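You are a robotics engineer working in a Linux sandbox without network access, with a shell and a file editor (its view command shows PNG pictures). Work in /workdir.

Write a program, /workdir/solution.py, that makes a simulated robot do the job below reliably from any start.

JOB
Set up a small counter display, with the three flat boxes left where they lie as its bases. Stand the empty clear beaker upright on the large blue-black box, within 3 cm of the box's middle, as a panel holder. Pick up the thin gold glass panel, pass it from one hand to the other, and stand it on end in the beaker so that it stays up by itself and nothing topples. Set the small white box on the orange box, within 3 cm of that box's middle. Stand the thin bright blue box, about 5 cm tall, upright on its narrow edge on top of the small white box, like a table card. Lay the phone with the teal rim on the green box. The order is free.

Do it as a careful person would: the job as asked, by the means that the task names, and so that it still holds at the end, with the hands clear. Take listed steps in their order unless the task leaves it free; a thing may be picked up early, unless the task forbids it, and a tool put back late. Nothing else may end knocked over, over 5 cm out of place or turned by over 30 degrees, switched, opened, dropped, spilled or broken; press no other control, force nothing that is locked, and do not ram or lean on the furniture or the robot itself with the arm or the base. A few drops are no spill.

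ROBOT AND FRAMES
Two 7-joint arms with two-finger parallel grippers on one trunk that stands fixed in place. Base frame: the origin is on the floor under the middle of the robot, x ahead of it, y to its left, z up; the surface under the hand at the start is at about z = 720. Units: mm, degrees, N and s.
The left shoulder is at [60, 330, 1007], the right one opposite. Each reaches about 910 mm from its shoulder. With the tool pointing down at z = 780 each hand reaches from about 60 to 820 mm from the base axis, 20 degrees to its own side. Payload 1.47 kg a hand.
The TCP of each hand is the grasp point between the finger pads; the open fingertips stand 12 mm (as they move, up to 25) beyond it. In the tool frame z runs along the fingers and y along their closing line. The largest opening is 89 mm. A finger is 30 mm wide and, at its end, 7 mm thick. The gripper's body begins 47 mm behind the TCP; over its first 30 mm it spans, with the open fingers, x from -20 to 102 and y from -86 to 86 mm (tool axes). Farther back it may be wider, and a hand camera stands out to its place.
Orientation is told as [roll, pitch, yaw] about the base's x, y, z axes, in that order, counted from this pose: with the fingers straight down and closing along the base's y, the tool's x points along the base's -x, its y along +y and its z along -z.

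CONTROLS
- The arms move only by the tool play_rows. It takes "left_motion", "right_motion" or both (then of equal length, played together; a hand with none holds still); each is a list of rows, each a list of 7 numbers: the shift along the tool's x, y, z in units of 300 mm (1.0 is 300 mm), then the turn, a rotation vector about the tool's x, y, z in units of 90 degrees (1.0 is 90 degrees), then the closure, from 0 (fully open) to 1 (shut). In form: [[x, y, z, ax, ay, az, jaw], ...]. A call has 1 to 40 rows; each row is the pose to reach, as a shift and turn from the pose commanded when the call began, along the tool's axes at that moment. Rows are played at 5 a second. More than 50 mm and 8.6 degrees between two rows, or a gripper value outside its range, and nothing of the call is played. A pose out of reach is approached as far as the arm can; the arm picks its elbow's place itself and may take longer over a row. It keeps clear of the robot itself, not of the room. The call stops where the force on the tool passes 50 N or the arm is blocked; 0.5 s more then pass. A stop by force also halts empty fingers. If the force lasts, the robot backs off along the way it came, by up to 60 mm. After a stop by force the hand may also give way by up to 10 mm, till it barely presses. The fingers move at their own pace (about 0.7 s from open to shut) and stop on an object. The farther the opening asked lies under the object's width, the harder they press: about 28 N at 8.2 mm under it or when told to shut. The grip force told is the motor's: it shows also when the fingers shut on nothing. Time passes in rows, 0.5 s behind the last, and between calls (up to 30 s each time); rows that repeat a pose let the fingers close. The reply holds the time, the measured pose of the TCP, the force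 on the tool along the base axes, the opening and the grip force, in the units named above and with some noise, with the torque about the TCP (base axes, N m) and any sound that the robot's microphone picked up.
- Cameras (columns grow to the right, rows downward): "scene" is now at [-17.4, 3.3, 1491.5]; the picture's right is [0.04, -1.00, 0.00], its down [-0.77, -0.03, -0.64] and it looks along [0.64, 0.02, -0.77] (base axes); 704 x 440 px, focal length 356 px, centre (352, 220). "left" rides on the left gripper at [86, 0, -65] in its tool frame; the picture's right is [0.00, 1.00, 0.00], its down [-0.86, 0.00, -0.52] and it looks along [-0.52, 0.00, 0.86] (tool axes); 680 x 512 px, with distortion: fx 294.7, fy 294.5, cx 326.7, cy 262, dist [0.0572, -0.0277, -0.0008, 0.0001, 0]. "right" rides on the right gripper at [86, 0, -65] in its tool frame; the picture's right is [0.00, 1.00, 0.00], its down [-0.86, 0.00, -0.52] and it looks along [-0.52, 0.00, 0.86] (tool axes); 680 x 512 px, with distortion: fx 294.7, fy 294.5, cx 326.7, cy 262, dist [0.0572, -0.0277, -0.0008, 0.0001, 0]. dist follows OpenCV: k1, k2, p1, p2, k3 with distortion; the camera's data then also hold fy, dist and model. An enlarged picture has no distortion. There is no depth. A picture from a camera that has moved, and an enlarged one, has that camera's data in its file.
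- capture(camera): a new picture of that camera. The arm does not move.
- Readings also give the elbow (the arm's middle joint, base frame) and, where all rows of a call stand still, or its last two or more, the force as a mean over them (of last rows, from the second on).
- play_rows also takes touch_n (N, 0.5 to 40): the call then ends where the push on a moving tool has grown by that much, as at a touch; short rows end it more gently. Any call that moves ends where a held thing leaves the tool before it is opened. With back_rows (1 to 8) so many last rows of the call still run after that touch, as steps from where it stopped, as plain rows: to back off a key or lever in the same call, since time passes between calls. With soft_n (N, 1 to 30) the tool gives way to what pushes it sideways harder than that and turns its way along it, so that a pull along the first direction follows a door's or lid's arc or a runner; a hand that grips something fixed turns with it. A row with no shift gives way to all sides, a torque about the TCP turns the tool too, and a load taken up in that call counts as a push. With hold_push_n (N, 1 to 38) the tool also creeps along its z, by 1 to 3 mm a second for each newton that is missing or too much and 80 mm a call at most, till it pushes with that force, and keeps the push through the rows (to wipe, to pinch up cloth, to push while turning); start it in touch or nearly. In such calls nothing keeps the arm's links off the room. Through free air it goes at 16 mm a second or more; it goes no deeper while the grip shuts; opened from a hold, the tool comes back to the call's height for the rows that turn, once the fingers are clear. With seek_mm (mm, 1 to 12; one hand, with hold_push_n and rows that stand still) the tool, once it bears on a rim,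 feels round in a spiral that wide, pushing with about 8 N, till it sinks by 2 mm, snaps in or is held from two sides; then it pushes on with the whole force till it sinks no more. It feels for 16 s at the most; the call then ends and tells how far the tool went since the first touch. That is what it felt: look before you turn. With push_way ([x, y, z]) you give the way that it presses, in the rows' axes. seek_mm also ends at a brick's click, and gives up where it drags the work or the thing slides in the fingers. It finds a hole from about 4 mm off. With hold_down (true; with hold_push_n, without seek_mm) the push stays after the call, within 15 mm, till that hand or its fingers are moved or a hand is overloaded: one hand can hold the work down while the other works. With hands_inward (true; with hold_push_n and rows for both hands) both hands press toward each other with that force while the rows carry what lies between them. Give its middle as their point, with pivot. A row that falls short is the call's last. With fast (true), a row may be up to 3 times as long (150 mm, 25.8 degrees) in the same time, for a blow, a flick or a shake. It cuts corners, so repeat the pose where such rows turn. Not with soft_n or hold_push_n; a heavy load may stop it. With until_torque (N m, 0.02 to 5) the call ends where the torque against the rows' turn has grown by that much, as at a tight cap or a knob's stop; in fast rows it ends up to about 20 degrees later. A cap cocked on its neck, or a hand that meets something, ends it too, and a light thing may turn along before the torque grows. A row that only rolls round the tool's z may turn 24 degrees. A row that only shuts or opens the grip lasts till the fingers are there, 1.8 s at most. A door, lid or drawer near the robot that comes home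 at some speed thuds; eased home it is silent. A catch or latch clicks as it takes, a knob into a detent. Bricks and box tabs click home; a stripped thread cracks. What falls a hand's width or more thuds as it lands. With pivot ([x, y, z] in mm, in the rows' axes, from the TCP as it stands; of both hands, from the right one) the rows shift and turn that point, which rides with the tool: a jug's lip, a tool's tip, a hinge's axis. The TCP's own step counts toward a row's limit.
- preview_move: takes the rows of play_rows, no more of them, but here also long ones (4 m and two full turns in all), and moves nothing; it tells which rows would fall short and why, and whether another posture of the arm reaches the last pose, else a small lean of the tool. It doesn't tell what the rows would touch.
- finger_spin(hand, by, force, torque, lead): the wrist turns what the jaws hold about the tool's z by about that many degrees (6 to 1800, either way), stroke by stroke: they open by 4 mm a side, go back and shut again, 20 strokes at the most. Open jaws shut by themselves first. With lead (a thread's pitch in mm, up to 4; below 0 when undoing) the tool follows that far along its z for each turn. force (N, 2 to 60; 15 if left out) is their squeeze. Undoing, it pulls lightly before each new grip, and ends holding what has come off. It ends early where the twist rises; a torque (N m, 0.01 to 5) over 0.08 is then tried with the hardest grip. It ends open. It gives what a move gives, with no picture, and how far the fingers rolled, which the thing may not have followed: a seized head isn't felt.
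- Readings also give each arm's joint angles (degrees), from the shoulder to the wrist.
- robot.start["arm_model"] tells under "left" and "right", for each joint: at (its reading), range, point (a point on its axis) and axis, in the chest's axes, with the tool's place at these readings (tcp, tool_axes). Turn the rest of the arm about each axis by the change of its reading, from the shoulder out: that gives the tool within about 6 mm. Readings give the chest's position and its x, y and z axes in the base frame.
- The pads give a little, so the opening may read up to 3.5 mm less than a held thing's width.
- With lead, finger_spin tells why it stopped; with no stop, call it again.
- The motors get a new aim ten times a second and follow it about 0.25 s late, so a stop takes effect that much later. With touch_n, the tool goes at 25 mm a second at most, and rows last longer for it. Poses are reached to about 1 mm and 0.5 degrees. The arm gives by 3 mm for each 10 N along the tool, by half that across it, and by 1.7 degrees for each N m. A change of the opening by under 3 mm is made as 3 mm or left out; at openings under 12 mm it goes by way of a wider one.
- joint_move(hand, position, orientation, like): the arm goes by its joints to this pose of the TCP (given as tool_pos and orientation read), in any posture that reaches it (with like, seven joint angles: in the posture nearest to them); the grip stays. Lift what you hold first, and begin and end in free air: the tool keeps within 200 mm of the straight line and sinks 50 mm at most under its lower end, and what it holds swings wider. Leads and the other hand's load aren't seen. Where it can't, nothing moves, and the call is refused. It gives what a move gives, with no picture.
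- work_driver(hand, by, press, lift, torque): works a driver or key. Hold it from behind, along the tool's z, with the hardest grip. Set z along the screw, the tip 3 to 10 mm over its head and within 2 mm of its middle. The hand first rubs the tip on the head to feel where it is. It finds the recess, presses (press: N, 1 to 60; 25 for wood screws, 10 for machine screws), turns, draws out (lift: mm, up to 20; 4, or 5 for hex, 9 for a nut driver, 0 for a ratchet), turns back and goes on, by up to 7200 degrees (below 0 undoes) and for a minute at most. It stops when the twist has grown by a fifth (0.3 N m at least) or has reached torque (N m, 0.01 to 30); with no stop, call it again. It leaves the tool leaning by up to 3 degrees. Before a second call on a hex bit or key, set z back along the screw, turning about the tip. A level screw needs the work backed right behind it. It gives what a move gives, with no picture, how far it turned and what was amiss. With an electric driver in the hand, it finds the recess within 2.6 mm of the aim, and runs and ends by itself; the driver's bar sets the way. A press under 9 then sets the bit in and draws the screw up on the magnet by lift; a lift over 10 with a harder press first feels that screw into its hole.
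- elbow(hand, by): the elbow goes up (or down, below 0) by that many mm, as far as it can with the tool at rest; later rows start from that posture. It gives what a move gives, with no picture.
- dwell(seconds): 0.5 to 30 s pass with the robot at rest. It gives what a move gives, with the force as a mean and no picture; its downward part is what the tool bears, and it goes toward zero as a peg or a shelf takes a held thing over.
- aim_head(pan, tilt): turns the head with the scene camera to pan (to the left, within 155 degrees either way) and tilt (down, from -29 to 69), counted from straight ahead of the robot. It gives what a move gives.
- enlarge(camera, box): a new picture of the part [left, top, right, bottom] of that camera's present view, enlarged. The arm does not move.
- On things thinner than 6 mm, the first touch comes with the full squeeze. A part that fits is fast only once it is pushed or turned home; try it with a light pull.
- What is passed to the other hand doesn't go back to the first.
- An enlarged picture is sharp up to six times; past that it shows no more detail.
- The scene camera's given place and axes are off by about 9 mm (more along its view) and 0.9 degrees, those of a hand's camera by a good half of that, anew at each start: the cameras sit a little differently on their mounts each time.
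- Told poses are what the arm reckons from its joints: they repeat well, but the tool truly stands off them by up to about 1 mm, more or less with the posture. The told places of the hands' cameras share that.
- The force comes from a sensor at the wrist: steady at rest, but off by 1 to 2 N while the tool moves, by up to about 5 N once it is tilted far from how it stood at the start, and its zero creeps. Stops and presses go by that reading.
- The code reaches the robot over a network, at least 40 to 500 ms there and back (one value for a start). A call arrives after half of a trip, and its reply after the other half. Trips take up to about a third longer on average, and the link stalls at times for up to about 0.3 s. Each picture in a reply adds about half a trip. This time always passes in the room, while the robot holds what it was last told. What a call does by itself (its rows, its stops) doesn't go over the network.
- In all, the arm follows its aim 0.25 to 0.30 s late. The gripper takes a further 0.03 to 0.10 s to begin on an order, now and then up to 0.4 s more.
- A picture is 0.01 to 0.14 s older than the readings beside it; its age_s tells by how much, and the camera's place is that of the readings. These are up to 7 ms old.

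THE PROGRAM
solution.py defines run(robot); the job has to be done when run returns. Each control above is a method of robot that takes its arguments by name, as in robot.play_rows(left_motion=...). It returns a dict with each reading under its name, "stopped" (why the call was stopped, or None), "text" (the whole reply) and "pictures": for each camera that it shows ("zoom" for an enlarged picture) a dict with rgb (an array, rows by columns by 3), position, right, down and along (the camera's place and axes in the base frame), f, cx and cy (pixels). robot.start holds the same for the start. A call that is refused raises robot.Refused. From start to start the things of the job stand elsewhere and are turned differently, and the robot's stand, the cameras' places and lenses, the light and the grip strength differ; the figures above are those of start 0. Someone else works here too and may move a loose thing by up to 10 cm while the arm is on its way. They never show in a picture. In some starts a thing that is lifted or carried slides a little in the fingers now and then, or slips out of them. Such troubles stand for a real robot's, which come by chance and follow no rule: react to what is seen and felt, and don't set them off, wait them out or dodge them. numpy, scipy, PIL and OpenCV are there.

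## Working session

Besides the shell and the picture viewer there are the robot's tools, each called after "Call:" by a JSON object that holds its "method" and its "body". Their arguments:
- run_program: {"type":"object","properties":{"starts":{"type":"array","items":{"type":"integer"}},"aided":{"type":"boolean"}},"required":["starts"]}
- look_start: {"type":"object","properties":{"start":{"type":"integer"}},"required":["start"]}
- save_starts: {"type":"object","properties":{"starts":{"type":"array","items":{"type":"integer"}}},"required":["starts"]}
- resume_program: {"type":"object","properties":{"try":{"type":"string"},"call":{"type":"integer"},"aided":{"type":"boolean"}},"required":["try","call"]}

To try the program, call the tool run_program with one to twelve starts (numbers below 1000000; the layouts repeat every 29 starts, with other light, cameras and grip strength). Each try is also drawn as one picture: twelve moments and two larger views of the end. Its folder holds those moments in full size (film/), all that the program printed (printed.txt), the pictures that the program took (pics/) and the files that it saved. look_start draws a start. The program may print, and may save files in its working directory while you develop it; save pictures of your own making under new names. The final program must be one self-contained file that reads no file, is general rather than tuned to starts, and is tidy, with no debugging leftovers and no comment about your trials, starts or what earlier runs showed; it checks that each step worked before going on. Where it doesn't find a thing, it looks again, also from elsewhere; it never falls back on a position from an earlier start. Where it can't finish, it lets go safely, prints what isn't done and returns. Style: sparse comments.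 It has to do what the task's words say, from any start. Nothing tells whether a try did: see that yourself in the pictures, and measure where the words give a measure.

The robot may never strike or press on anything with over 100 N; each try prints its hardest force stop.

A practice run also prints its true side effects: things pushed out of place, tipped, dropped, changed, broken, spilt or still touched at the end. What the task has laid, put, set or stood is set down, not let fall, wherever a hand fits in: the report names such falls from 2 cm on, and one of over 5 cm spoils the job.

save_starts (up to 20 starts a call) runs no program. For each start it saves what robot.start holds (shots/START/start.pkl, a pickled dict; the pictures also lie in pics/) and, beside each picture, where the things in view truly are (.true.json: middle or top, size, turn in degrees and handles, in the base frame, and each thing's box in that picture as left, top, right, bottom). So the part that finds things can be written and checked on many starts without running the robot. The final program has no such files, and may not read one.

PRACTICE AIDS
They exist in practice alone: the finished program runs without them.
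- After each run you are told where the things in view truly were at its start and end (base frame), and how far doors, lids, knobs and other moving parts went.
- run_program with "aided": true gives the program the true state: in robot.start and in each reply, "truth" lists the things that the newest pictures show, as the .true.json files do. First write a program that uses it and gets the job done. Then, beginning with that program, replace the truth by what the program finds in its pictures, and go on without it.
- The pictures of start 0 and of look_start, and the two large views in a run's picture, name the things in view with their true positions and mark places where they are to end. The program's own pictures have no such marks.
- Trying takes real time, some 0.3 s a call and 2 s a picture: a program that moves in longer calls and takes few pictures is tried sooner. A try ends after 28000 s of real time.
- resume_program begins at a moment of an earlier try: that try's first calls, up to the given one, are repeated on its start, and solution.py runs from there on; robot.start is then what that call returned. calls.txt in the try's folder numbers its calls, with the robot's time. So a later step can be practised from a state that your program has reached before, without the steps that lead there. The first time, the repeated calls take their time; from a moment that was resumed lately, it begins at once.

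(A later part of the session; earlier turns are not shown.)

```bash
            model.pose = shift(z=floor + model.height / 2) @ rest
            shape = apply(model.pose, model.visible_corners())
            total, weight = np.zeros(GRID, np.float32), np.full(GRID, 0.3, np.float32)
            for view in views:
                clear = self.unblocked(view, model)
                total += view.on_plane(cv2.blur((view.look(name) - 0.5) * clear, (3, 3)), shape[:, 2].mean())
                weight += view.on_plane(clear, shape[:, 2].mean())
            yaws = [0] if name in ROUND and model.upright else range(0, 180, 12)
            scores = np.array([cv2.filter2D(total / weight, -1, template(shape[:, :2], yaw)) for yaw in yaws])
            best = scores.max(0) * (area & REACHABLE)
            for i, j in np.argwhere((best == cv2.dilate(best, np.ones((11, 11)))) & (best > 0.12)):
                pose = shift(MAP_X[i, j], MAP_Y[i, j]) @ turn(z=yaws[scores[:, i, j].argmax()]) @ model.pose
                found.append((best[i, j], pose))
        return sorted(found, key=lambda guess: -guess[0])[:8 * len(rests)]

    def find(self, name, views, rests=(FLAT,), floors=((TABLE, True),), freedom=SLIDING):
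        """Looks for the thing, also where it was last known. Notes its pose and tells whether it was found."""
        known = self.things.get(name)
        guesses = self.guesses(name, views, rests, floors)
        if name == "white box":
            guesses += [(likeness, about(pose[:3, 3], turn(z=90)) @ pose) for likeness, pose in guesses[:4]]
        ranked = []
        for likeness, pose in guesses + ([(0.9, known.pose)] if known else []):
            thing = Thing(name, pose)
            unmoved = known is not None and pose is known.pose
            share = self.fit([thing], views, (8, 5, 3) if unmoved else (14, 6, 3), freedom)
            if share > (0.5 if unmoved else 0.68) - 0.1 * (name == "beaker"):
                ranked.append((share + likeness / 3, thing))
        if ranked:
            best = max(ranked, key=lambda pair: pair[0])[1]
            self.things.setdefault(name, best).pose = best.pose
        return bool(ranked)

    def track(self, thing, views):
        """Looks for the thing, resting as it did, within the distance that someone may have moved it."""
        near = np.hypot(MAP_X - thing.centre[0], MAP_Y - thing.centre[1]) < 130
        return self.find(thing.name, views, [shift(*-thing.centre) @ thing.pose], [(thing.foot, near)])

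    def seek(self, name, views):
        """Looks for a thing that may have fallen anywhere and onto any side."""
        held = [arm.load for arm in self.arms.values()]
        floors = [(TABLE, True)] + [(t.top, footprint(t, 8)) for t in self.things.values()
                                    if t.name not in (name, "beaker", "panel", "blue box") and t not in held]
        rests = [FLAT, turn(x=90), turn(y=90)][:{"white box": 3, "blue box": 3, "beaker": 2}.get(name, 1)]
        return self.find(name, views, rests, floors)

    def refit(self, arm, views):
        """Measures how the load lies in the hand, where it may slide and swing between the pads."""
        axes, lever = arm.pose[:3, :3].T, arm.load.centre - arm.pose[:3, 3]
        freedom = np.vstack([np.c_[axes, 0 * axes], np.c_[np.radians(np.cross(axes, lever)), axes]])
        if self.fit([arm.load], views, (14, 7, 3, 3), freedom * np.c_[[4, 0.5, 4, 2, 4, 2]]) > 0.55:
            arm.in_hand = inverse(arm.pose) @ arm.load.pose
        arm.load.pose = arm.pose @ arm.in_hand

    def take_stock(self, views):
        """Finds all things and, from them, the cameras' true places. Returns the names of those not found."""
        def calibrate(radii):
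            boxes = [thing for name, thing in self.things.items() if name.endswith("box")]
            self.fit(boxes, views, radii, mounts=list(self.mounts.values()))

        self.things.clear()
        for name in (*BASES, "blue box"):
            for _, pose in self.guesses(name, views)[:1]:
                self.things[name] = Thing(name, pose)
        calibrate((22, 10, 4))
        self.things.clear()
        if self.find("panel", views, floors=[(z, True) for z in TABLE + np.arange(0, 130, 20)], freedom=LEVEL):
            (x, y, _), height = self.things["panel"].centre, max(self.things["panel"].foot - TABLE, 0)
            self.things["stand"] = Thing("stand", shift(x, y, TABLE + height / 2), (*SIZES["stand"][:2], height))
        for name in (*BASES, "blue box", "white box", "phone", "beaker"):
            self.find(name, views)
        calibrate((4, 3))
        return [name for name in (*BASES, *GOALS) if name not in self.things]

    def carve(self, views):
        """Maps the clutter: wherever wood or a known thing's top is seen, the space before it is free."""
        things = self.things.values()
        for view in views:
            clear = view.clear()
            wood = (cv2.medianBlur(view.look("wood"), 5) > 0.5) & ~view.cover([thing.solid() for thing in things], 2)
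            for free, z in zip(self.free, LEVELS):
                seen = wood | view.cover([thing.solid() for thing in things if thing.top < z], 2)
                free |= view.on_plane(seen * clear, z) > 0.9
        for thing in things:
            self.free[0] |= footprint(thing, 8) & (thing.foot < TABLE + 5)
        self.bare = cv2.morphologyEx(self.free[0].astype(np.uint8), cv2.MORPH_CLOSE, disc(2))
        table = np.zeros(GRID, np.uint8)
        cv2.fillConvexPoly(table, cv2.convexHull(cv2.findNonZero(cv2.erode(self.bare, disc(3)))), 1)
        heights = np.where(self.free.any(0), LEVELS[self.free.argmax(0)], LEVELS[-1]) * ~self.free[0] * table
        self.clutter = cv2.morphologyEx(heights.astype(np.float32), cv2.MORPH_OPEN, np.ones((3, 3)))


E
rm src/v_core.py src/w_eyes.py src/d_truth.py src/e_aided.py src/x_*.py
python - <<'E'
s=open('/workdir/vh.py').read()
s=s.replace("'v_core','w_eyes'","'d_view','e_eyes'")
a=s.index('def finger_solids'); b=s.index('def draw(')
s=s[:a]+'''class FakeRobot:
    def capture(s,**k):
        p=dict(s.e['picture']); p['rgb']=cv2.imdecode(p['rgb'],1); return {'pictures':{'a':p}}
def new_eyes(log):
    R=dict(log[0]['readings']); arms={s:Arm(None,R,s) for s in ('left','right')}; E=Eyes(FakeRobot(),arms); E.R=R; return E
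def make_view(E,e):
    E.R.update(e['readings']); E.robot.e=e; v=E.look(e['camera']); v.entry=e; return v
def err(t,T0):
    a=apart(t.pose,T0[t.name].pose)[1]; return (t.centre-T0[t.name].centre).round(1).tolist(), round(float(min(a,180-a)),1)
'''+s[b:]
open('/workdir/vh.py','w').write(s)
E
cat > t3.py <<'E'
exec(open('vh.py').read())
cv2.setNumThreads(1)
cal={}
for r in RUNS:
    log=pickle.load(open(r+'/log.pkl','rb')); E=new_eyes(log)
    es=[e for e in log if e['tag']=='survey']; t0=time.time(); views=[make_view(E,e) for e in es]
    T0={}
    for e in es: true_things(e['truth'],T0)
    print(r,E.take_stock(views),f"{time.time()-t0:.1f}s"); E.carve(views)
    print('  ',*[f"{n[:5]} {err(t,T0)}" for n,t in E.things.items() if n in T0],f"{time.time()-t0:.1f}s")
    cal[r]=E.mounts
pickle.dump(cal,open('cal.pkl','wb'))
E
python t3.py
```

```text
runs/008_start0 [] 7.2s
   panel ([0.4, 2.2, 0.1], 0.0) dark  ([0.0, 0.7, 0.0], 0.2) orang ([-0.9, 1.2, 0.0], 0.4) green ([1.8, 1.9, 0.0], 0.5) blue  ([-0.4, 1.9, 0.0], 0.4) white ([-0.5, 1.3, -0.0], 0.3) phone ([0.3, 1.3, 0.0], 0.0) beake ([0.7, 0.8, 0.0], 90.0) 7.5s
runs/012_start17 [] 6.8s
   panel ([-0.4, 0.9, 0.2], 0.2) dark  ([-0.6, 0.8, 0.0], 0.3) orang ([-0.4, 1.2, 0.0], 0.3) green ([-0.5, 0.6, 0.0], 0.1) blue  ([0.1, 1.1, 0.0], 0.3) white ([-0.3, 0.7, 0.0], 0.4) phone ([-0.1, 0.8, 0.0], 0.2) beake ([-0.4, 0.7, 0.0], 90.0) 7.1s
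runs/012_start3 [] 6.6s
   panel ([-1.7, -0.2, 0.3], 0.3) dark  ([-2.5, 2.1, 0.0], 0.5) orang ([-1.0, 2.5, 0.0], 0.6) green ([-3.6, -0.1, 0.0], 0.5) blue  ([0.6, 1.9, -0.0], 0.5) white ([-0.5, 1.2, 0.0], 0.6) phone ([-0.7, 0.5, 0.0], 0.5) beake ([-3.2, 0.0, 0.0], 90.0) 6.9s
runs/012_start38 [] 7.3s
   panel ([0.2, -1.9, 0.4], 0.1) dark  ([-0.6, -0.7, 0.0], 0.1) orang ([-0.0, 0.3, 0.0], 0.2) green ([-1.6, -2.4, 0.0], 0.1) blue  ([0.8, 0.6, 0.0], 0.2) white ([0.8, -0.6, 0.0], 0.4) phone ([0.6, -0.4, 0.0], 0.4) beake ([-0.9, -2.0, 0.0], 90.0) 7.6s
runs/012_start6 [] 6.6s
   panel ([0.5, 0.4, 0.7], 0.4) dark  ([0.2, -0.6, 0.0], 0.2) orang ([-1.6, -0.9, 0.0], 0.1) green ([1.2, -0.9, 0.0], 0.2) blue  ([-1.9, 0.1, 0.0], 1.6) white ([-1.5, 0.3, 0.0], 0.3) phone ([-0.1, 0.2, 0.0], 0.8) beake ([0.8, -0.6, 0.0], 90.0) 6.9s
runs/012_start7 [] 6.8s
   panel ([0.2, 0.0, -0.5], 0.1) dark  ([-0.4, 0.9, 0.0], 0.7) orang ([0.3, 1.8, 0.0], 0.2) green ([-2.4, -0.5, 0.0], 0.4) blue  ([1.0, 1.6, 0.0], 0.1) white ([-0.1, 0.3, -0.0], 0.2) phone ([-0.2, -0.1, 0.0], 0.4) beake ([-1.5, -0.3, 0.0], 90.0) 7.1s
runs/012_start8 [] 6.6s
   panel ([1.0, 1.2, -0.1], 0.3) dark  ([-0.3, -0.3, 0.0], 0.2) orang ([-0.9, -0.2, 0.0], 0.6) green ([1.3, -0.3, 0.0], 0.4) blue  ([-0.7, 0.6, 0.0], 0.4) white ([-0.6, 0.4, 0.0], 0.3) phone ([0.8, 0.9, 0.0], 0.3) beake ([0.6, -0.2, 0.0], 90.0) 6.8s
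```

```bash
cd /workdir; ls; wc -l src/* src_aided/*
```

```text
base0.py
cal.pkl
dbg.txt
fake.py
fakeall.sh
gm.py
kin0.py
log.pkl
mosaic.py
o1.txt
o2.txt
order.py
pics
runs
shots
show.py
solution.py
src
src_aided
start0
stats0.py
t1.py
t2.py
t3.py
t4.py
t5.py
t6.py
tab.py
v
vh.py
  144 src/a_geom.py
  204 src/b_arm.py
  151 src/c_plan.py
  201 src/d_view.py
  154 src/e_eyes.py
  146 src_aided/a_geom.py
  191 src_aided/b_arm.py
  135 src_aided/c_plan.py
   49 src_aided/d_truth.py
  300 src_aided/e_aided.py
  200 src_aided/v_core.py
   95 src_aided/w_eyes.py
   13 src_aided/x_g.py
   11 src_aided/x_ins.py
 1994 total
```

```bash
cd /workdir; cat src/a_geom.py src/b_arm.py
```

```text
"""Sets up the counter display: beaker with panel, white box with blue card, phone."""
from itertools import product

import cv2
import numpy as np
from scipy.spatial.transform import Rotation

TABLE = 720.0
OPEN = 88.7
SIZES = {
    "dark box": (100, 190, 35), "orange box": (95, 180, 25), "green box": (85, 120, 22),
    "white box": (42, 46, 26), "blue box": (15, 62, 50), "phone": (71, 148, 8),
    "panel": (71, 149, 2), "beaker": (80, 80, 115), "stand": (74, 74, 0),
}
CORNER_RADIUS = {"phone": 9, "panel": 9, "beaker": 40, "stand": 37}
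BEAKER_PROFILE = ((0.965, -55), (1, 57.5))
BEAKER_FACETS = 14
BASES = ("dark box", "orange box", "green box")
ROUND = ("beaker", "stand")
GOALS = {"beaker": "dark box", "phone": "green box", "white box": "orange box", "blue box": "white box", "panel": "beaker"}


class Trouble(Exception):
    """A step did not go as planned."""


# ---------------------------------------------------------------- geometry

UP = np.array([0.0, 0.0, 1.0])
inverse = np.linalg.inv


def norm(v):
    return np.linalg.norm(v, axis=-1)


def unit(v):
    return v / np.maximum(norm(v), 1e-9)[..., None]


def dot(a, b):
    return np.sum(a * b, axis=-1)


def across(v, axis):
    return v - axis * dot(v, axis)[..., None]


def shift(x=0.0, y=0.0, z=0.0):
    T = np.eye(4)
    T[:3, 3] = x, y, z
    return T


def turn(x=0.0, y=0.0, z=0.0):
    T = np.eye(4)
    T[:3, :3] = cv2.Rodrigues(np.radians([x, y, z]))[0]
    return T


def about(point, T):
    return shift(*point) @ T @ shift(*np.negative(point))


def frame(position, z, x):
    T = shift(*position)
    T[:3, 2] = unit(np.asarray(z, float))
    T[:3, 0] = unit(across(np.asarray(x, float), T[:3, 2]))
    T[:3, 1] = np.cross(T[:3, 2], T[:3, 0])
    return T


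def apply(T, points):
    return points @ np.swapaxes(T[..., :3, :3], -1, -2) + T[..., None, :3, 3]


def apart(A, B):
    """Distance and angle between two poses."""
    cosine = (np.sum(A[:3, :3] * B[:3, :3]) - 1) / 2
    return norm(A[:3, 3] - B[:3, 3]), np.degrees(np.arccos(np.clip(cosine, -1, 1)))


def blend(A, B, t):
    rotvec = Rotation.from_matrix(A[:3, :3].T @ B[:3, :3]).as_rotvec(degrees=True)
    return shift(*(t * (B[:3, 3] - A[:3, 3]))) @ A @ turn(*(t * rotvec))


def heading(v):
    return np.degrees(np.arctan2(v[1], v[0]))


def block(x, y, z, step=np.inf):
    """Points on the surface of a box given by its three ranges."""
    axes = [np.linspace(a, b, max(int(np.ceil(abs(b - a) / step)), 1) + 1) for a, b in (x, y, z)]
    points = np.array(list(product(*axes)))
    return points[((points == points.min(0)) | (points == points.max(0))).any(1)]


DOWN = turn(y=180)


class Thing:
    def __init__(self, name, pose, size=None):
        self.name, self.pose = name, pose
        self.size = np.array(SIZES[name] if size is None else size, float)
        half, radius = self.size / 2, CORNER_RADIUS.get(name, 0)
        arc = np.linspace(0, np.pi / 2, 1 + radius // 3)
        quarter = half[:2] - radius + radius * np.c_[np.cos(arc), np.sin(arc)]
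        ring = np.unique(np.vstack([quarter * sign for sign in product((1, -1), repeat=2)]).round(6), axis=0)
        profile = BEAKER_PROFILE if name == "beaker" else ((1, -half[2]), (1, half[2]))
        self.corners = np.vstack([np.c_[ring * scale, np.full(len(ring), z)] for scale, z in profile])
        self.skin = self.corners if name in ROUND else block(*zip(-half, half), step=25)

    @property
    def centre(self):
        return self.pose[:3, 3]

    @property
    def height(self):
        return np.abs(self.pose[2, :3]) @ self.size

    @property
    def top(self):
        return self.centre[2] + self.height / 2

    @property
    def foot(self):
        return self.centre[2] - self.height / 2

    @property
    def upright(self):
        return abs(self.pose[2, 2]) > 0.97

    def solid(self):
        return apply(self.pose, self.corners)

    def visible_corners(self):
        """Of the white box only the top stands out from what is around it."""
        return self.corners[np.argsort(self.solid()[:, 2])[4:]] if self.name == "white box" else self.corners

    def offset_from(self, other):
        return norm(self.centre[:2] - other.centre[:2])


# ---------------------------------------------------------------- arms

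def tip_length(gap):
    """How far the fingertips stand beyond the TCP; the linkage carries them forward as it shuts."""
    return np.sqrt(55.0 ** 2 - (gap / 2 - 9) ** 2) - 30.0


def finger_points(gap):
    tip, y = tip_length(gap), gap / 2
    one = np.vstack([block((-15, 15), (y, y + 7), (tip - 14, tip), 10),
                     block((-15, 15), (y, y + 14), (tip - 50, tip - 18), 16)])
    return np.vstack([one, one * [1, -1, 1]])


def link_points(gap):
    return np.array([[x, y, z] for x in (-15, 15) for y, z in
                     zip(np.linspace(gap / 2 + 20, 53 + 0.38 * gap, 4), np.linspace(-34, -62, 4))])


def body_points(gap):
    wrist = [[48 * np.cos(a), 48 * np.sin(a), z] for a in np.arange(10) * np.pi / 5 for z in (-130, -170, -210)]
    return np.vstack([link_points(gap), link_points(gap) * [1, -1, 1], wrist,
                      block((-26, 26), (-50, 50), (-100, -47), 20),
                      block((-55, -35), (-15, 15), (-120, -72), 30),
                      block((70, 104), (-15, 15), (-85, -47), 20)])


UNDERSIDE = 66 * unit(np.array([(x, y, -1.0) for x, y in product((-1.2, 0, 1.2), repeat=2)]))


class Arm:
    UPPER, FORE, OFFSET, TOOL = 297.7, 351.2, 76.0, 247.0
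    SPAN, ROLL = 634.0, 162.0

    def __init__(self, robot, readings, side):
        self.robot, self.readings, self.side = robot, readings, side
        self.sign = 1 if side == "left" else -1
        self.shoulder = np.add(readings["chest position"], readings["arm_model"][side]["point"][0])
        self.opening = OPEN
        self.load = self.in_hand = None

    def read(self, name):
        return self.readings[f"{self.side}_{name}"]

    @property
    def pose(self):
        T = shift(*self.read("tool_pos"))
        T[:3, :3] = Rotation.from_euler("xyz", self.read("orientation"), degrees=True).as_matrix()
        return T @ DOWN

    @property
    def gap(self):
        return self.read("finger_gap")

    def holds(self):
        return self.gap > self.opening + 1.5 and self.read("gripper_force") > 5

    def solids(self):
        """The hand as convex parts, for masking it in pictures."""
        finger = finger_points(self.gap)
        finger = finger[finger[:, 1] > 0]
        link = np.vstack([link_points(self.gap), block((-15, 15), (self.gap / 2, 45), (-48, -62))])
        parts = [part * [1, side, 1] for part in (finger, link) for side in (1, -1)]
        return [apply(self.pose, part) for part in (*parts, block((-26, 26), (-50, 50), (-250, -47)))]

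    def wrist(self, position, z):
        """Shoulder-to-wrist span, direction of the wrist offset and wrist bend, with the elbow up."""
        back = self.shoulder - position + self.TOOL * z
        inward = unit(across(back, z))
        span = norm(back - self.OFFSET * inward)
        for _ in range(3):
            line = self.OFFSET * inward - back
            length = np.clip(norm(line), 100, self.UPPER + self.FORE - 1)
            line = unit(line)
            slope = np.arccos((length ** 2 + self.FORE ** 2 - self.UPPER ** 2) / (2 * length * self.FORE))
            slope = (slope + np.radians(12.7))[..., None]
            fore = line * np.cos(slope) - unit(across(UP, line)) * np.sin(slope)
            inward = -unit(across(fore, z))
        bend = np.degrees(np.arctan2(norm(np.cross(fore, z)), dot(fore, z)))
        return span, inward, np.where(dot(inward, back) < 0, -bend, bend)

    def posture(self, T):
        span, inward, bend = self.wrist(T[..., :3, 3], T[..., :3, 2])
        roll = self.sign * np.degrees(np.arctan2(-dot(inward, T[..., :3, 1]), -dot(inward, T[..., :3, 0])))
        return span, roll, bend

    def strain(self, T):
        """Cost of holding these poses; infinite where the arm cannot."""
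        span, roll, bend = self.posture(T)
        cost = np.maximum(span - 610, 0) / 12 + np.maximum(abs(roll) - 135, 0) / 15 + np.maximum(40 - bend, 0) / 10
        return np.where((span < self.SPAN) & (span > 230) & (abs(roll) < self.ROLL) & (bend > 20), cost, np.inf)

    def outline(self, poses, gap):
        """Points on the hand, the wrist and the forearm at these poses."""
        position, z = poses[:, :3, 3], poses[:, :3, 2]
        centre = position - self.TOOL * z
        wrist = centre + self.OFFSET * self.wrist(position, z)[1]
        fore = unit(self.shoulder + [0, 0, 120] - wrist)
        joints = np.stack([centre] + [wrist + d * fore for d in (0, 50, 100, 150, 200)], 1)
        links = (joints[:, :, None] + UNDERSIDE).reshape(len(poses), -1, 3)
        return np.concatenate([apply(poses, body_points(gap)), links], 1)

    def pulled_in(self, position, z):
        for _ in range(40):
            excess = self.wrist(position, z)[0] - self.SPAN
            if excess < 0.1:
                break
            position = position + max(excess, 1) * unit(across(self.shoulder - position, UP))
        return position

    def route(self, goal, height):
        """Poses up to the height, across and down to the goal, the wrist rolling the way it can."""
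        start = self.pose
        first, last = self.posture(start)[1], self.posture(goal)[1]
        first += 360 * np.round((self.read("joint angles")[6] - first) / 360)
        a, b = start[:3, 3], goal[:3, 3]
        high_a, high_b = (np.array([p[0], p[1], max(p[2], height)]) for p in (a, b))
        path = []
        for p, q, t0, t1 in ((a, high_a, 0, 0), (high_a, high_b, 0, 1), (high_b, b, 1, 1)):
            count = norm(q - p) / 20 + (t1 - t0) * (abs(last - first) + apart(start, goal)[1]) / 15
            for s in np.linspace(0, 1, int(np.ceil(count)) + 1)[1:]:
                t = t0 + s * (t1 - t0)
                z = unit(start[:3, 2] * (1 - t) + goal[:3, 2] * t)
                position = self.pulled_in(p + s * (q - p), z)
                roll = first + t * (last - first)
                path.append(frame(position, z, -self.wrist(position, z)[1]) @ turn(z=-self.sign * roll))
        return path[:-1] + [goal]

    def note(self, reply):
        self.readings.update(reply)
        if self.load:
            self.load.pose = self.pose @ self.in_hand

    def call(self, poses, **options):
        base, rows = inverse(self.pose), []
        for T in poses:
            step = base @ T
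            rotvec = Rotation.from_matrix(step[:3, :3]).as_rotvec(degrees=True)
            rows.append([*(step[:3, 3] / 300).tolist(), *(rotvec / 90).tolist(), float(1 - self.opening / OPEN)])
        self.note(self.robot.play_rows(**{f"{self.side}_motion": rows}, **options))
        if self.load and not self.holds():
            raise Trouble(f"the {self.load.name} slipped out of the {self.side} hand")
        return self.readings["stopped"]

    def follow(self, path, pace=1.0, **options):
        """Plays the path with eased ends. Returns why it was stopped, or None."""
        path = [self.pose] + list(path)
        steps = [max(d / 44, a / 7.5, 1e-6) / pace for d, a in (apart(A, B) for A, B in zip(path, path[1:]))]
        marks = np.concatenate([[0], np.cumsum(steps)])
        rows = np.arange(int(np.ceil(marks[-1])) + (0 if options else 2))
        speed = np.minimum(np.minimum(rows, rows[::-1]) + 1, 1 if options else 3)
        poses = []
        for mark in np.cumsum(speed) / speed.sum() * marks[-1]:
            k = min(np.searchsorted(marks, mark) - 1, len(steps) - 1)
            poses.append(blend(path[k], path[k + 1], (mark - marks[k]) / steps[k]))
        count = next((k for k, T in enumerate(poses[:40]) if apart(self.pose, T)[1] > 168), min(len(poses), 40))
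        stopped = self.call(poses[:count], **options)
        distance, angle = apart(self.pose, poses[count - 1])
        if stopped or distance > (12 if poses[count:] else 5.5) or angle > 4:
            return stopped or "it fell short"
        return self.follow(poses[count - 1:], pace, **options) if poses[count:] else None

    def move(self, path, pace=1.0):
        stopped = self.follow(path, pace)
        if stopped:
            raise Trouble(f"the {self.side} arm stopped: {stopped}")

    def feel(self, path, step, force=4.0):
        """Moves along the path in short rows; tells whether something was touched."""
        stopped = self.follow(path, step / 44, touch_n=force)
        if stopped and "as much as was asked" not in stopped:
            raise Trouble(f"the {self.side} arm stopped: {stopped}")
        return bool(stopped)

    def rise(self, by, pace=0.6):
        z = self.pose[:3, 2]
        goal = shift(*self.pulled_in(self.pose[:3, 3] + by * UP, z) - self.pose[:3, 3]) @ self.pose
        self.move([goal], pace)

    def set_opening(self, opening, rows=1):
        """Drives the fingers to an opening, over several rows for a gentle pace."""
        stages = np.linspace(self.gap, min(opening, OPEN), rows + 1)[1:]
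        self.opening = stages[-1]
        motion = [[0.0] * 6 + [float(np.clip(1 - gap / OPEN, 0, 1))] for gap in [*stages, stages[-1]]]
        self.note(self.robot.play_rows(**{f"{self.side}_motion": motion}))

    def raise_elbow(self):
        position, z = self.pose[:3, 3], self.pose[:3, 2]
        line = unit(position - self.TOOL * z + self.OFFSET * self.wrist(position, z)[1] - self.shoulder)
        if unit(across(self.read("elbow") - self.shoulder, line)) @ unit(across(UP, line)) < np.cos(np.radians(30)):
            self.note(self.robot.elbow(hand=self.side, by=200))

    def unwind(self):
        """Undoes a twist between the shoulder's joints, which would run the first into its limit."""
        joints = self.read("joint angles")
        like = [-self.sign * heading(self.pose[:3, 3] - self.shoulder), 0, 0, joints[3], 0, joints[5], self.posture(self.pose)[1]]
        if abs(joints[0] - like[0]) > 25:
            try:
                self.note(self.robot.joint_move(hand=self.side, position=self.read("tool_pos"),
                                                orientation=self.read("orientation"), like=[float(a) for a in like]))
            except self.robot.Refused:
                self.raise_elbow()
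```

```bash
cd /workdir; cat src/c_plan.py
```

```text
# ---------------------------------------------------------------- free space and grasps

CELL, CORNER, GRID = 4.0, np.array([100.0, -800.0]), (250, 400)
MAP_X, MAP_Y = np.indices(GRID) * CELL + CORNER[:, None, None]
HOVER = 70.0
GRIP_DEPTH = {"phone": 10, "white box": 20, "blue box": 32, "beaker": 40, "panel": 16}


def cells(points):
    index = np.clip(np.round((points[..., :2] - CORNER) / CELL).astype(int), 0, np.subtract(GRID, 1))
    return index[..., 0], index[..., 1]


def disc(radius):
    return cv2.getStructuringElement(cv2.MORPH_ELLIPSE, (2 * int(radius) + 1,) * 2)


def footprint(thing, margin=0):
    mask = np.zeros(GRID, np.uint8)
    outline = np.stack(cells(thing.solid())[::-1], 1).astype(np.int32)
    cv2.fillConvexPoly(mask, cv2.convexHull(outline), 1)
    return cv2.dilate(mask, disc(margin / CELL)) > 0


class Heights:
    """A height map of obstacles that tells how far sets of points keep from them."""
    RADII = (0, 4, 8, 12, 20, 32)

    def __init__(self, heights):
        self.maps = [cv2.dilate(heights.astype(np.float32), disc(r / CELL)) for r in self.RADII]

    def clearance(self, world):
        index, z = cells(world), world[..., 2]
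        best = np.clip(z - self.maps[0][index], -20, 40)
        for radius, heights in zip(self.RADII[1:], self.maps[1:]):
            best = np.minimum(best, np.hypot(radius - 2, np.maximum(z - heights[index], 0)))
        return best.min(-1)


class Space:
    """Known things are hard obstacles; the clutter map errs on the tall side, so it only costs."""

    def __init__(self, things, clutter):
        heights = np.zeros(GRID)
        for thing in things:
            standing_panel = thing.name == "panel" and not thing.upright
            heights = np.maximum(heights, footprint(thing, 20 * standing_panel) * (thing.top + 10 * standing_panel))
        self.known, self.clutter = Heights(heights), Heights(clutter)

    def cost(self, points):
        known, clutter = self.known.clearance(points), self.clutter.clearance(points)
        cost = (np.maximum(24 - known, 0) / 7) ** 2 + (np.maximum(12 - clutter, 0) / 8) ** 2
        return np.where(known > 3, cost, np.inf)

    def hand_cost(self, arm, poses, gap, floor=TABLE):
        body, fingers = arm.outline(poses, gap), apply(poses, finger_points(gap))
        low = body[..., 2].min(-1) - floor
        cost = self.cost(np.concatenate([body, fingers], 1)) + (np.maximum(20 - low, 0) / 5) ** 2
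        return np.where((low > 8) & (fingers[..., 2].min(-1) > floor - 2), cost, np.inf)


class Grasp:
    def __init__(self, pose, in_hand, width, cost, on_floor):
        self.pose, self.in_hand, self.width, self.cost, self.on_floor = pose, in_hand, width, cost, on_floor
        self.opening = min(width + 34, OPEN)


def closing_lines(thing):
    """Directions across which a thing fits the jaws, each with its width."""
    if thing.name in ROUND and thing.upright:
        return [(turn(z=a)[:3, 0], thing.size[0]) for a in range(0, 360, 15)]
    level = np.argsort(abs(thing.pose[2, :3]))[:2]
    if thing.name == "blue box" and thing.upright:
        level = [0]
    return [(sign * thing.pose[:3, k], thing.size[k]) for k in level for sign in (1, -1) if thing.size[k] <= 80]


def touches_palm(thing, in_hand):
    x, y, z = apply(in_hand, thing.skin).T
    return np.any((z < -41) & (abs(y) < 55) & ((abs(x) < 30) | (abs(x - 87) < 24)))


def grasps(thing, floor, slides):
    """Grips from above, slid along the thing and leaning. A twisted one lets the jaws turn it into line."""
    pad = np.array(list(product(np.arange(-15, 15.1), np.arange(-36, 0.1))))
    axis = np.argmax(abs(thing.pose[2, :3]))
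    upward, half = thing.pose[:3, axis] * np.sign(thing.pose[2, axis]), thing.size[axis] / 2
    twists = (0,) if thing.name in ROUND else (0, -4, 4, -8, 8) + (-14, 14) * (thing.name == "phone")
    skews = (0, -3, 3, -6, 6) if thing.foot > floor + 30 else (0,)
    found = []
    for (line, width), lean in product(closing_lines(thing), (0, 10, -10, 20, -20, 30, -30, 38, -38, 46, -46)):
        sine, cosine = np.sin(np.radians(lean)), np.cos(np.radians(lean))
        lowest = floor + 1 + 15 * abs(sine)
        tip = max(thing.centre[2] + half - GRIP_DEPTH[thing.name] * cosine, lowest)
        along, depth = pad[:, 0] * cosine + pad[:, 1] * sine, pad[:, 1] * cosine - pad[:, 0] * sine
        touching = abs(tip - depth - thing.centre[2]) < half + 0.5
        if not touching.any():
            continue
        reach_in = shift(-along[touching].mean(), 0, thing.centre[2] - tip) @ turn(y=lean) @ shift(z=-tip_length(width))
        for (slide, slide_cost), skew in product(slides, skews):
            contact = frame(thing.centre, -upward, np.cross(line, -upward)) @ shift(slide)
            in_hand = inverse(contact @ turn(x=skew) @ reach_in) @ thing.pose
            if not touches_palm(thing, in_hand):
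                cost = slide_cost + (lean / 22) ** 2 + (skew / 3) ** 2
                found += [Grasp(contact @ turn(z=twist) @ turn(x=skew) @ reach_in, in_hand, width,
                                cost + (twist / 3.5) ** 2, tip == lowest) for twist in twists]
    return found


def reach_cost(arm, poses, rise=HOVER):
    return arm.strain(poses) + arm.strain(shift(z=rise) @ poses) / 2


def cheapest(costs, count):
    return [k for k in np.argsort(costs)[:count] if np.isfinite(costs[k])]


def rank_grasps(arm, candidates, space, floor):
    """The grasps that this arm can make, as (cost, grasp), cheapest first."""
    ranked = []
    for opening in {g.opening for g in candidates}:
        group = [g for g in candidates if g.opening == opening]
        poses = np.array([g.pose for g in group])
        costs = np.array([g.cost for g in group]) + reach_cost(arm, poses)
        rows = cheapest(costs, 900)
        if rows:
            ranked += zip(costs[rows] + space.hand_cost(arm, poses[rows], opening, floor), [group[k] for k in rows])
    return sorted((pair for pair in ranked if np.isfinite(pair[0])), key=lambda pair: pair[0])[:80]


class Spots:
    """Poses in which a thing may be set down, with their costs."""

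    def __init__(self, thing, poses, costs, space, floor):
        self.space, self.floor = space, floor
        poses = np.reshape(poses, (-1, 4, 4))
        costs = np.array(costs) + space.cost(apply(poses, thing.skin))
        keep = cheapest(costs, 600)
        self.poses, self.costs = poses[keep], costs[keep]

    def best(self, arm, in_hand, width):
        """The cost and the thing's pose for the best spot, held like this."""
        tools = self.poses @ inverse(in_hand)
        costs = np.where(tools[:, 2, 2] < -0.55, self.costs + reach_cost(arm, tools), np.inf)
        rows = cheapest(costs, 60)
        if not rows:
            return np.inf, None
        costs = costs[rows] + self.space.hand_cost(arm, tools[rows], min(width + 20, OPEN), self.floor)
        return costs.min(), self.poses[rows[np.argmin(costs)]]
```

```bash
cd /workdir; cat src/d_view.py
```

```text
# ---------------------------------------------------------------- pictures

WOOD = np.array([198, 175, 115], np.float32)


def ramp(x, a, b):
    return np.clip((x - a) / (b - a), 0, 1)


def band(x, a, b, soft):
    return ramp(x, a - soft, a) * ramp(x, b + soft, b)


def dimmed_wood(r, b, g):
    """Clear glass shows as wood that is darker than the wood around it."""
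    wood = LOOKS["wood"](r, b, g)
    total, weight = (cv2.blur(cv2.blur(image, (111, 111)), (111, 111)) for image in (wood * (r + g), wood))
    return 0.4 * (1 - wood) * ramp(g, -1, -0.7) + wood * ramp(total / (weight + 1e-3) - r - g, -0.04, 0.12)


# How much a pixel looks like a thing, from log(red / green), log(blue / green) and log(green / wood's green).
LOOKS = {
    "wood": lambda r, b, g: band(r, 0.03, 0.22, 0.04) * band(b, -0.7, -0.24, 0.08) * ramp(g, -1.0, -0.7),
    "dark box": lambda r, b, g: ramp(g, -0.3, -0.7) * band(b, -0.2, 0.4, 0.15) * band(r, -0.25, 0.12, 0.1),
    "orange box": lambda r, b, g: ramp(r, 0.22, 0.36) * ramp(b + 0.8 * r, 0.1, -0.1),
    "green box": lambda r, b, g: ramp(r, -0.05, -0.25) * ramp(b - 0.5 * r, 0.05, -0.08),
    "blue box": lambda r, b, g: ramp(b, 0.3, 0.7) * ramp(r, -0.6, -0.35),
    "white box": lambda r, b, g: band(b, -0.06, 0.14, 0.16) * band(r, -0.08, 0.08, 0.08) * ramp(g, -0.5, -0.15),
    "teal": lambda r, b, g: ramp(r, -0.08, -0.22) * band(b - 0.2 * r, -0.2, 0.1, 0.1),
    "phone": lambda r, b, g: np.maximum(ramp(g, -0.2, -0.7) * ramp(b, -0.35, -0.2), LOOKS["teal"](r, b, g)),
    "panel": lambda r, b, g: band(b, -0.29, -0.15, 0.1) * band(r, 0.05, 0.17, 0.04) * ramp(g, -0.9, -0.6),
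    "beaker": dimmed_wood,
}


def sample(image, pixels):
    pixels = pixels.astype(np.float32)
    return cv2.remap(image, pixels[..., 0], pixels[..., 1], cv2.INTER_LINEAR)


class View:
    """A picture, white-balanced on the wood. The mount, shared per camera, corrects its told place."""

    def __init__(self, picture, mount, hands, things):
        self.told, self.mount = frame(picture["position"], picture["along"], picture["right"]), mount
        self.K = np.array([[picture["f"], 0, picture["cx"] - 0.5],
                           [0, picture.get("fy", picture["f"]), picture["cy"] - 0.5], [0, 0, 1]])
        rgb, valid = picture["rgb"].astype(np.float32), np.ones(picture["rgb"].shape[:2], np.float32)
        if picture.get("dist") is not None:
            rgb, valid = (cv2.undistort(image, self.K, np.array(picture["dist"], float)) for image in (rgb, valid))
        self.rgb, self.valid = cv2.GaussianBlur(rgb, (0, 0), 0.6) + 3, valid > 0.99
        r, b, g = self.tones()
        wood = (r > 0) & (r < 0.3) & (b < -0.25) & (b > -0.8) & (g > -1) & ~self.cover(things)
        if wood.mean() > 0.03:
            self.rgb *= WOOD / np.median(self.rgb[wood], 0)
        self.hands, self.looks = hands, {}

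    def tones(self):
        red, green, blue = cv2.split(np.log(self.rgb))
        return red - green, blue - green, green - np.log(WOOD[1])

    def look(self, name):
        if name not in self.looks:
            printed = self.look("white box") / 2 if name in BASES else 0
            self.looks[name] = np.maximum(LOOKS[name](*self.tones()), printed).astype(np.float32)
        return self.looks[name]

    @property
    def pose(self):
        return self.told @ shift(*self.mount[:3]) @ turn(*self.mount[3:])

    def project(self, points):
        local = apply(inverse(self.pose), points) @ self.K.T
        return local[..., :2] / np.maximum(local[..., 2:], 5), local[..., 2]

    def shows(self, points):
        pixels, depth = self.project(points)
        return depth.min() > 15 and (pixels.max(0) > 0).all() and (pixels.min(0) < self.valid.shape[::-1]).all()

    def cover(self, solids, margin=0):
        """The pixels that these convex solids cover."""
        mask = np.zeros(self.valid.shape, np.uint8)
        for points in solids:
            pixels, depth = self.project(points)
            if depth.max() > 10:
                outline = cv2.convexHull(np.round(pixels[depth > 10].clip(-2e4, 2e4)).astype(np.int32))
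                cv2.fillConvexPoly(mask, outline, 1)
                if margin:
                    cv2.polylines(mask, [outline], True, 1, 2 * margin)
        return mask > 0

    def clear(self, solids=()):
        return (self.valid & ~self.cover(self.hands, 6) & ~self.cover(solids, 2)).astype(np.float32)

    def on_plane(self, image, z):
        """The image as it falls on the map's cells at a height."""
        H = self.K @ inverse(self.pose)[:3] @ [[0, CELL, CORNER[0]], [CELL, 0, CORNER[1]], [0, 0, z], [0, 0, 1]]
        ahead = H[2, 0] * np.arange(GRID[1]) + H[2, 1] * np.arange(GRID[0])[:, None] + H[2, 2] > 20
        return cv2.warpPerspective(image, H, GRID[::-1], flags=cv2.INTER_LINEAR | cv2.WARP_INVERSE_MAP) * ahead


class Sighting:
    """Where a thing's outline is found in a view, within a radius (mm) of where it is expected."""
    INNER, OUTER = np.s_[:, 2:-14], np.s_[:, 14:-2]

    def __init__(self, view, thing, radius, clear):
        self.view, self.thing = view, thing
        self.points, self.normals = self.outline()
        pixels, depth = view.project(apply(thing.pose, self.points))
        zoom = view.K[0, 0] / depth.mean()
        pitch = 0.5 * max(1, zoom * (1.1 if thing.name == "beaker" else 0.6))
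        count = int(max(radius * zoom / pitch, 8))
        steps = np.arange(-count - 8, count + 9) * pitch
        strip = pixels[:, None] + steps[:, None] * self.normals[:, None]
        contrast, response, visible = (self.glass_edges if thing.name == "beaker" else self.edges)(strip)
        clear = sample(clear, strip) > 0.99
        visible, steps = visible & clear[self.INNER] & clear[self.OUTER], steps[8:-8]
        best = np.argmax(response * visible * (1 - 0.5 * (steps / steps[-1]) ** 2), 1)
        rows = np.arange(len(best))
        near = np.clip(best[:, None] + np.arange(-3, 4), 0, len(steps) - 1)
        peak = contrast[rows[:, None], near] ** 4 + 1e-9
        self.targets = pixels + (np.sum(steps[near] * peak, 1) / peak.sum(1))[:, None] * self.normals
        self.visible, self.tolerance = visible[:, count], 1 + 0.8 * zoom
        self.weights = ramp((response * visible)[rows, best], 3, 10) * self.visible

    def outline(self):
        """Evenly spread points of the thing on its silhouette, with their outward normals in the picture."""
        corners = self.thing.visible_corners()
        pixels = self.view.project(apply(self.thing.pose, corners))[0]
        ring = cv2.convexHull(pixels.astype(np.float32), returnPoints=False).ravel()
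        sides = pixels[np.roll(ring, -1)] - pixels[ring]
        marks = np.concatenate([[0], np.cumsum(norm(sides))])
        at = np.linspace(0, marks[-1], int(np.clip(marks[-1] / 4, 24, 120)), endpoint=False) + 1e-3
        k = np.clip(np.searchsorted(marks, at) - 1, 0, len(ring) - 1)
        t = ((at - marks[k]) / (marks[k + 1] - marks[k]))[:, None]
        return corners[ring[k]] * (1 - t) + corners[np.roll(ring, -1)[k]] * t, unit(sides[k][:, ::-1] * [1, -1])

    def edges(self, strip):
        colour = sample(self.view.rgb, strip) * ([1.4, 0.4, 0.4] if self.thing.name == "phone" else 1)
        contrast = norm(cv2.blur(colour[:, 10:-6] - colour[:, 6:-10], (1, 3)))
        like = cv2.blur(sample(self.view.look(self.thing.name), strip), (5, 3))
        return contrast, contrast * np.maximum(0.15 + like[self.INNER] - like[self.OUTER], 0), True

    def glass_edges(self, strip):
        """Glass darkens the wood behind it and hazes the dark box; its foot has no sharp edge."""
        red = sample(self.view.rgb, strip)[..., 0]
        wood, dark = (cv2.erode(sample(self.view.look(name), strip), np.ones((1, 11)))[:, 8:-8] > level
                      for name, level in (("wood", 0.2), ("dark box", 0.6)))
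        step = np.clip(red[:, 10:-6] - red[:, 6:-10], -25, 25) * (1.0 * wood - 1.5 * dark)
        contrast = 1.2 * np.maximum(cv2.blur(step, (1, 7)), 0)
        return contrast, contrast, (wood | dark) & (self.points[:, 2:] > BEAKER_PROFILE[0][1] + 1)

    def misfit(self):
        return dot(self.view.project(apply(self.thing.pose, self.points))[0] - self.targets, self.normals)

    def matched(self):
        """How many points of the outline lie on an edge of the right colour."""
        matched = self.weights * (abs(self.misfit()) < self.tolerance)
        if self.thing.name != "phone":
            return matched.sum()
        rim = sample(self.view.look("teal"), self.targets[:, None] - np.arange(4)[:, None] * self.normals[:, None])
        return matched.sum() * (0.3 + 0.7 * ramp(matched @ rim.max(1) / (matched.sum() + 1), 0.03, 0.25))

    def slopes(self):
        """How the misfit grows as the thing (base axes) and the camera (own axes) shift and turn."""
        pose, world = self.view.pose, apply(self.thing.pose, self.points)
        local = apply(inverse(pose), world)
        slope = np.c_[self.normals, -dot(self.normals, local[:, :2]) / local[:, 2]] * self.view.K[0, 0] / local[:, 2:]
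        outer = slope @ pose[:3, :3].T
        twist = np.cross(world - self.thing.centre, outer)
        if self.thing.name in ROUND:
            twist = across(twist, self.thing.pose[:3, 2])
        return np.c_[outer, np.radians(twist)], -np.c_[slope, np.radians(np.cross(local, slope))]


# Rows are the ways in which a thing may differ from its expected pose, each by its likely amount.
SLIDING = 10 * np.eye(6)[[0, 1, 5]]
LEVEL = 10 * np.eye(6)[[0, 1, 2, 5]]
MOUNT_ERROR = np.array([6, 6, 8, 0.7, 0.7, 0.7])


def adjust(sightings, things, freedom, moved, mounts, scale):
    """Moves the things, within their freedom, and the mounts so that the outlines meet their targets."""
    count = len(freedom)
    stiffness = np.concatenate([np.ones(len(moved))] + [MOUNT_ERROR ** -2] * len(mounts))
    for _ in range(4):
        H, pull = np.diag(stiffness), -stiffness * np.concatenate([moved, *mounts])
        for s in sightings:
            misfit, (of_thing, of_camera) = s.misfit(), s.slopes()
            J = np.hstack([of_thing @ freedom.T * (thing is s.thing) for thing in things] +
                          [of_camera * (mount is s.view.mount) for mount in mounts])
            weights = s.weights / (1 + (misfit / scale / s.tolerance) ** 2) / s.tolerance ** 2
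            H, pull = H + J.T * weights @ J, pull - J.T * weights @ misfit
        step = np.linalg.solve(H, pull)
        moved += step[:len(moved)]
        for thing, v in zip(things, step[:len(moved)].reshape(-1, count) @ freedom):
            thing.pose = shift(*v[:3]) @ about(thing.centre, turn(*v[3:])) @ thing.pose
        for mount, v in zip(mounts, step[len(moved):].reshape(-1, 6)):
            mount += v
```

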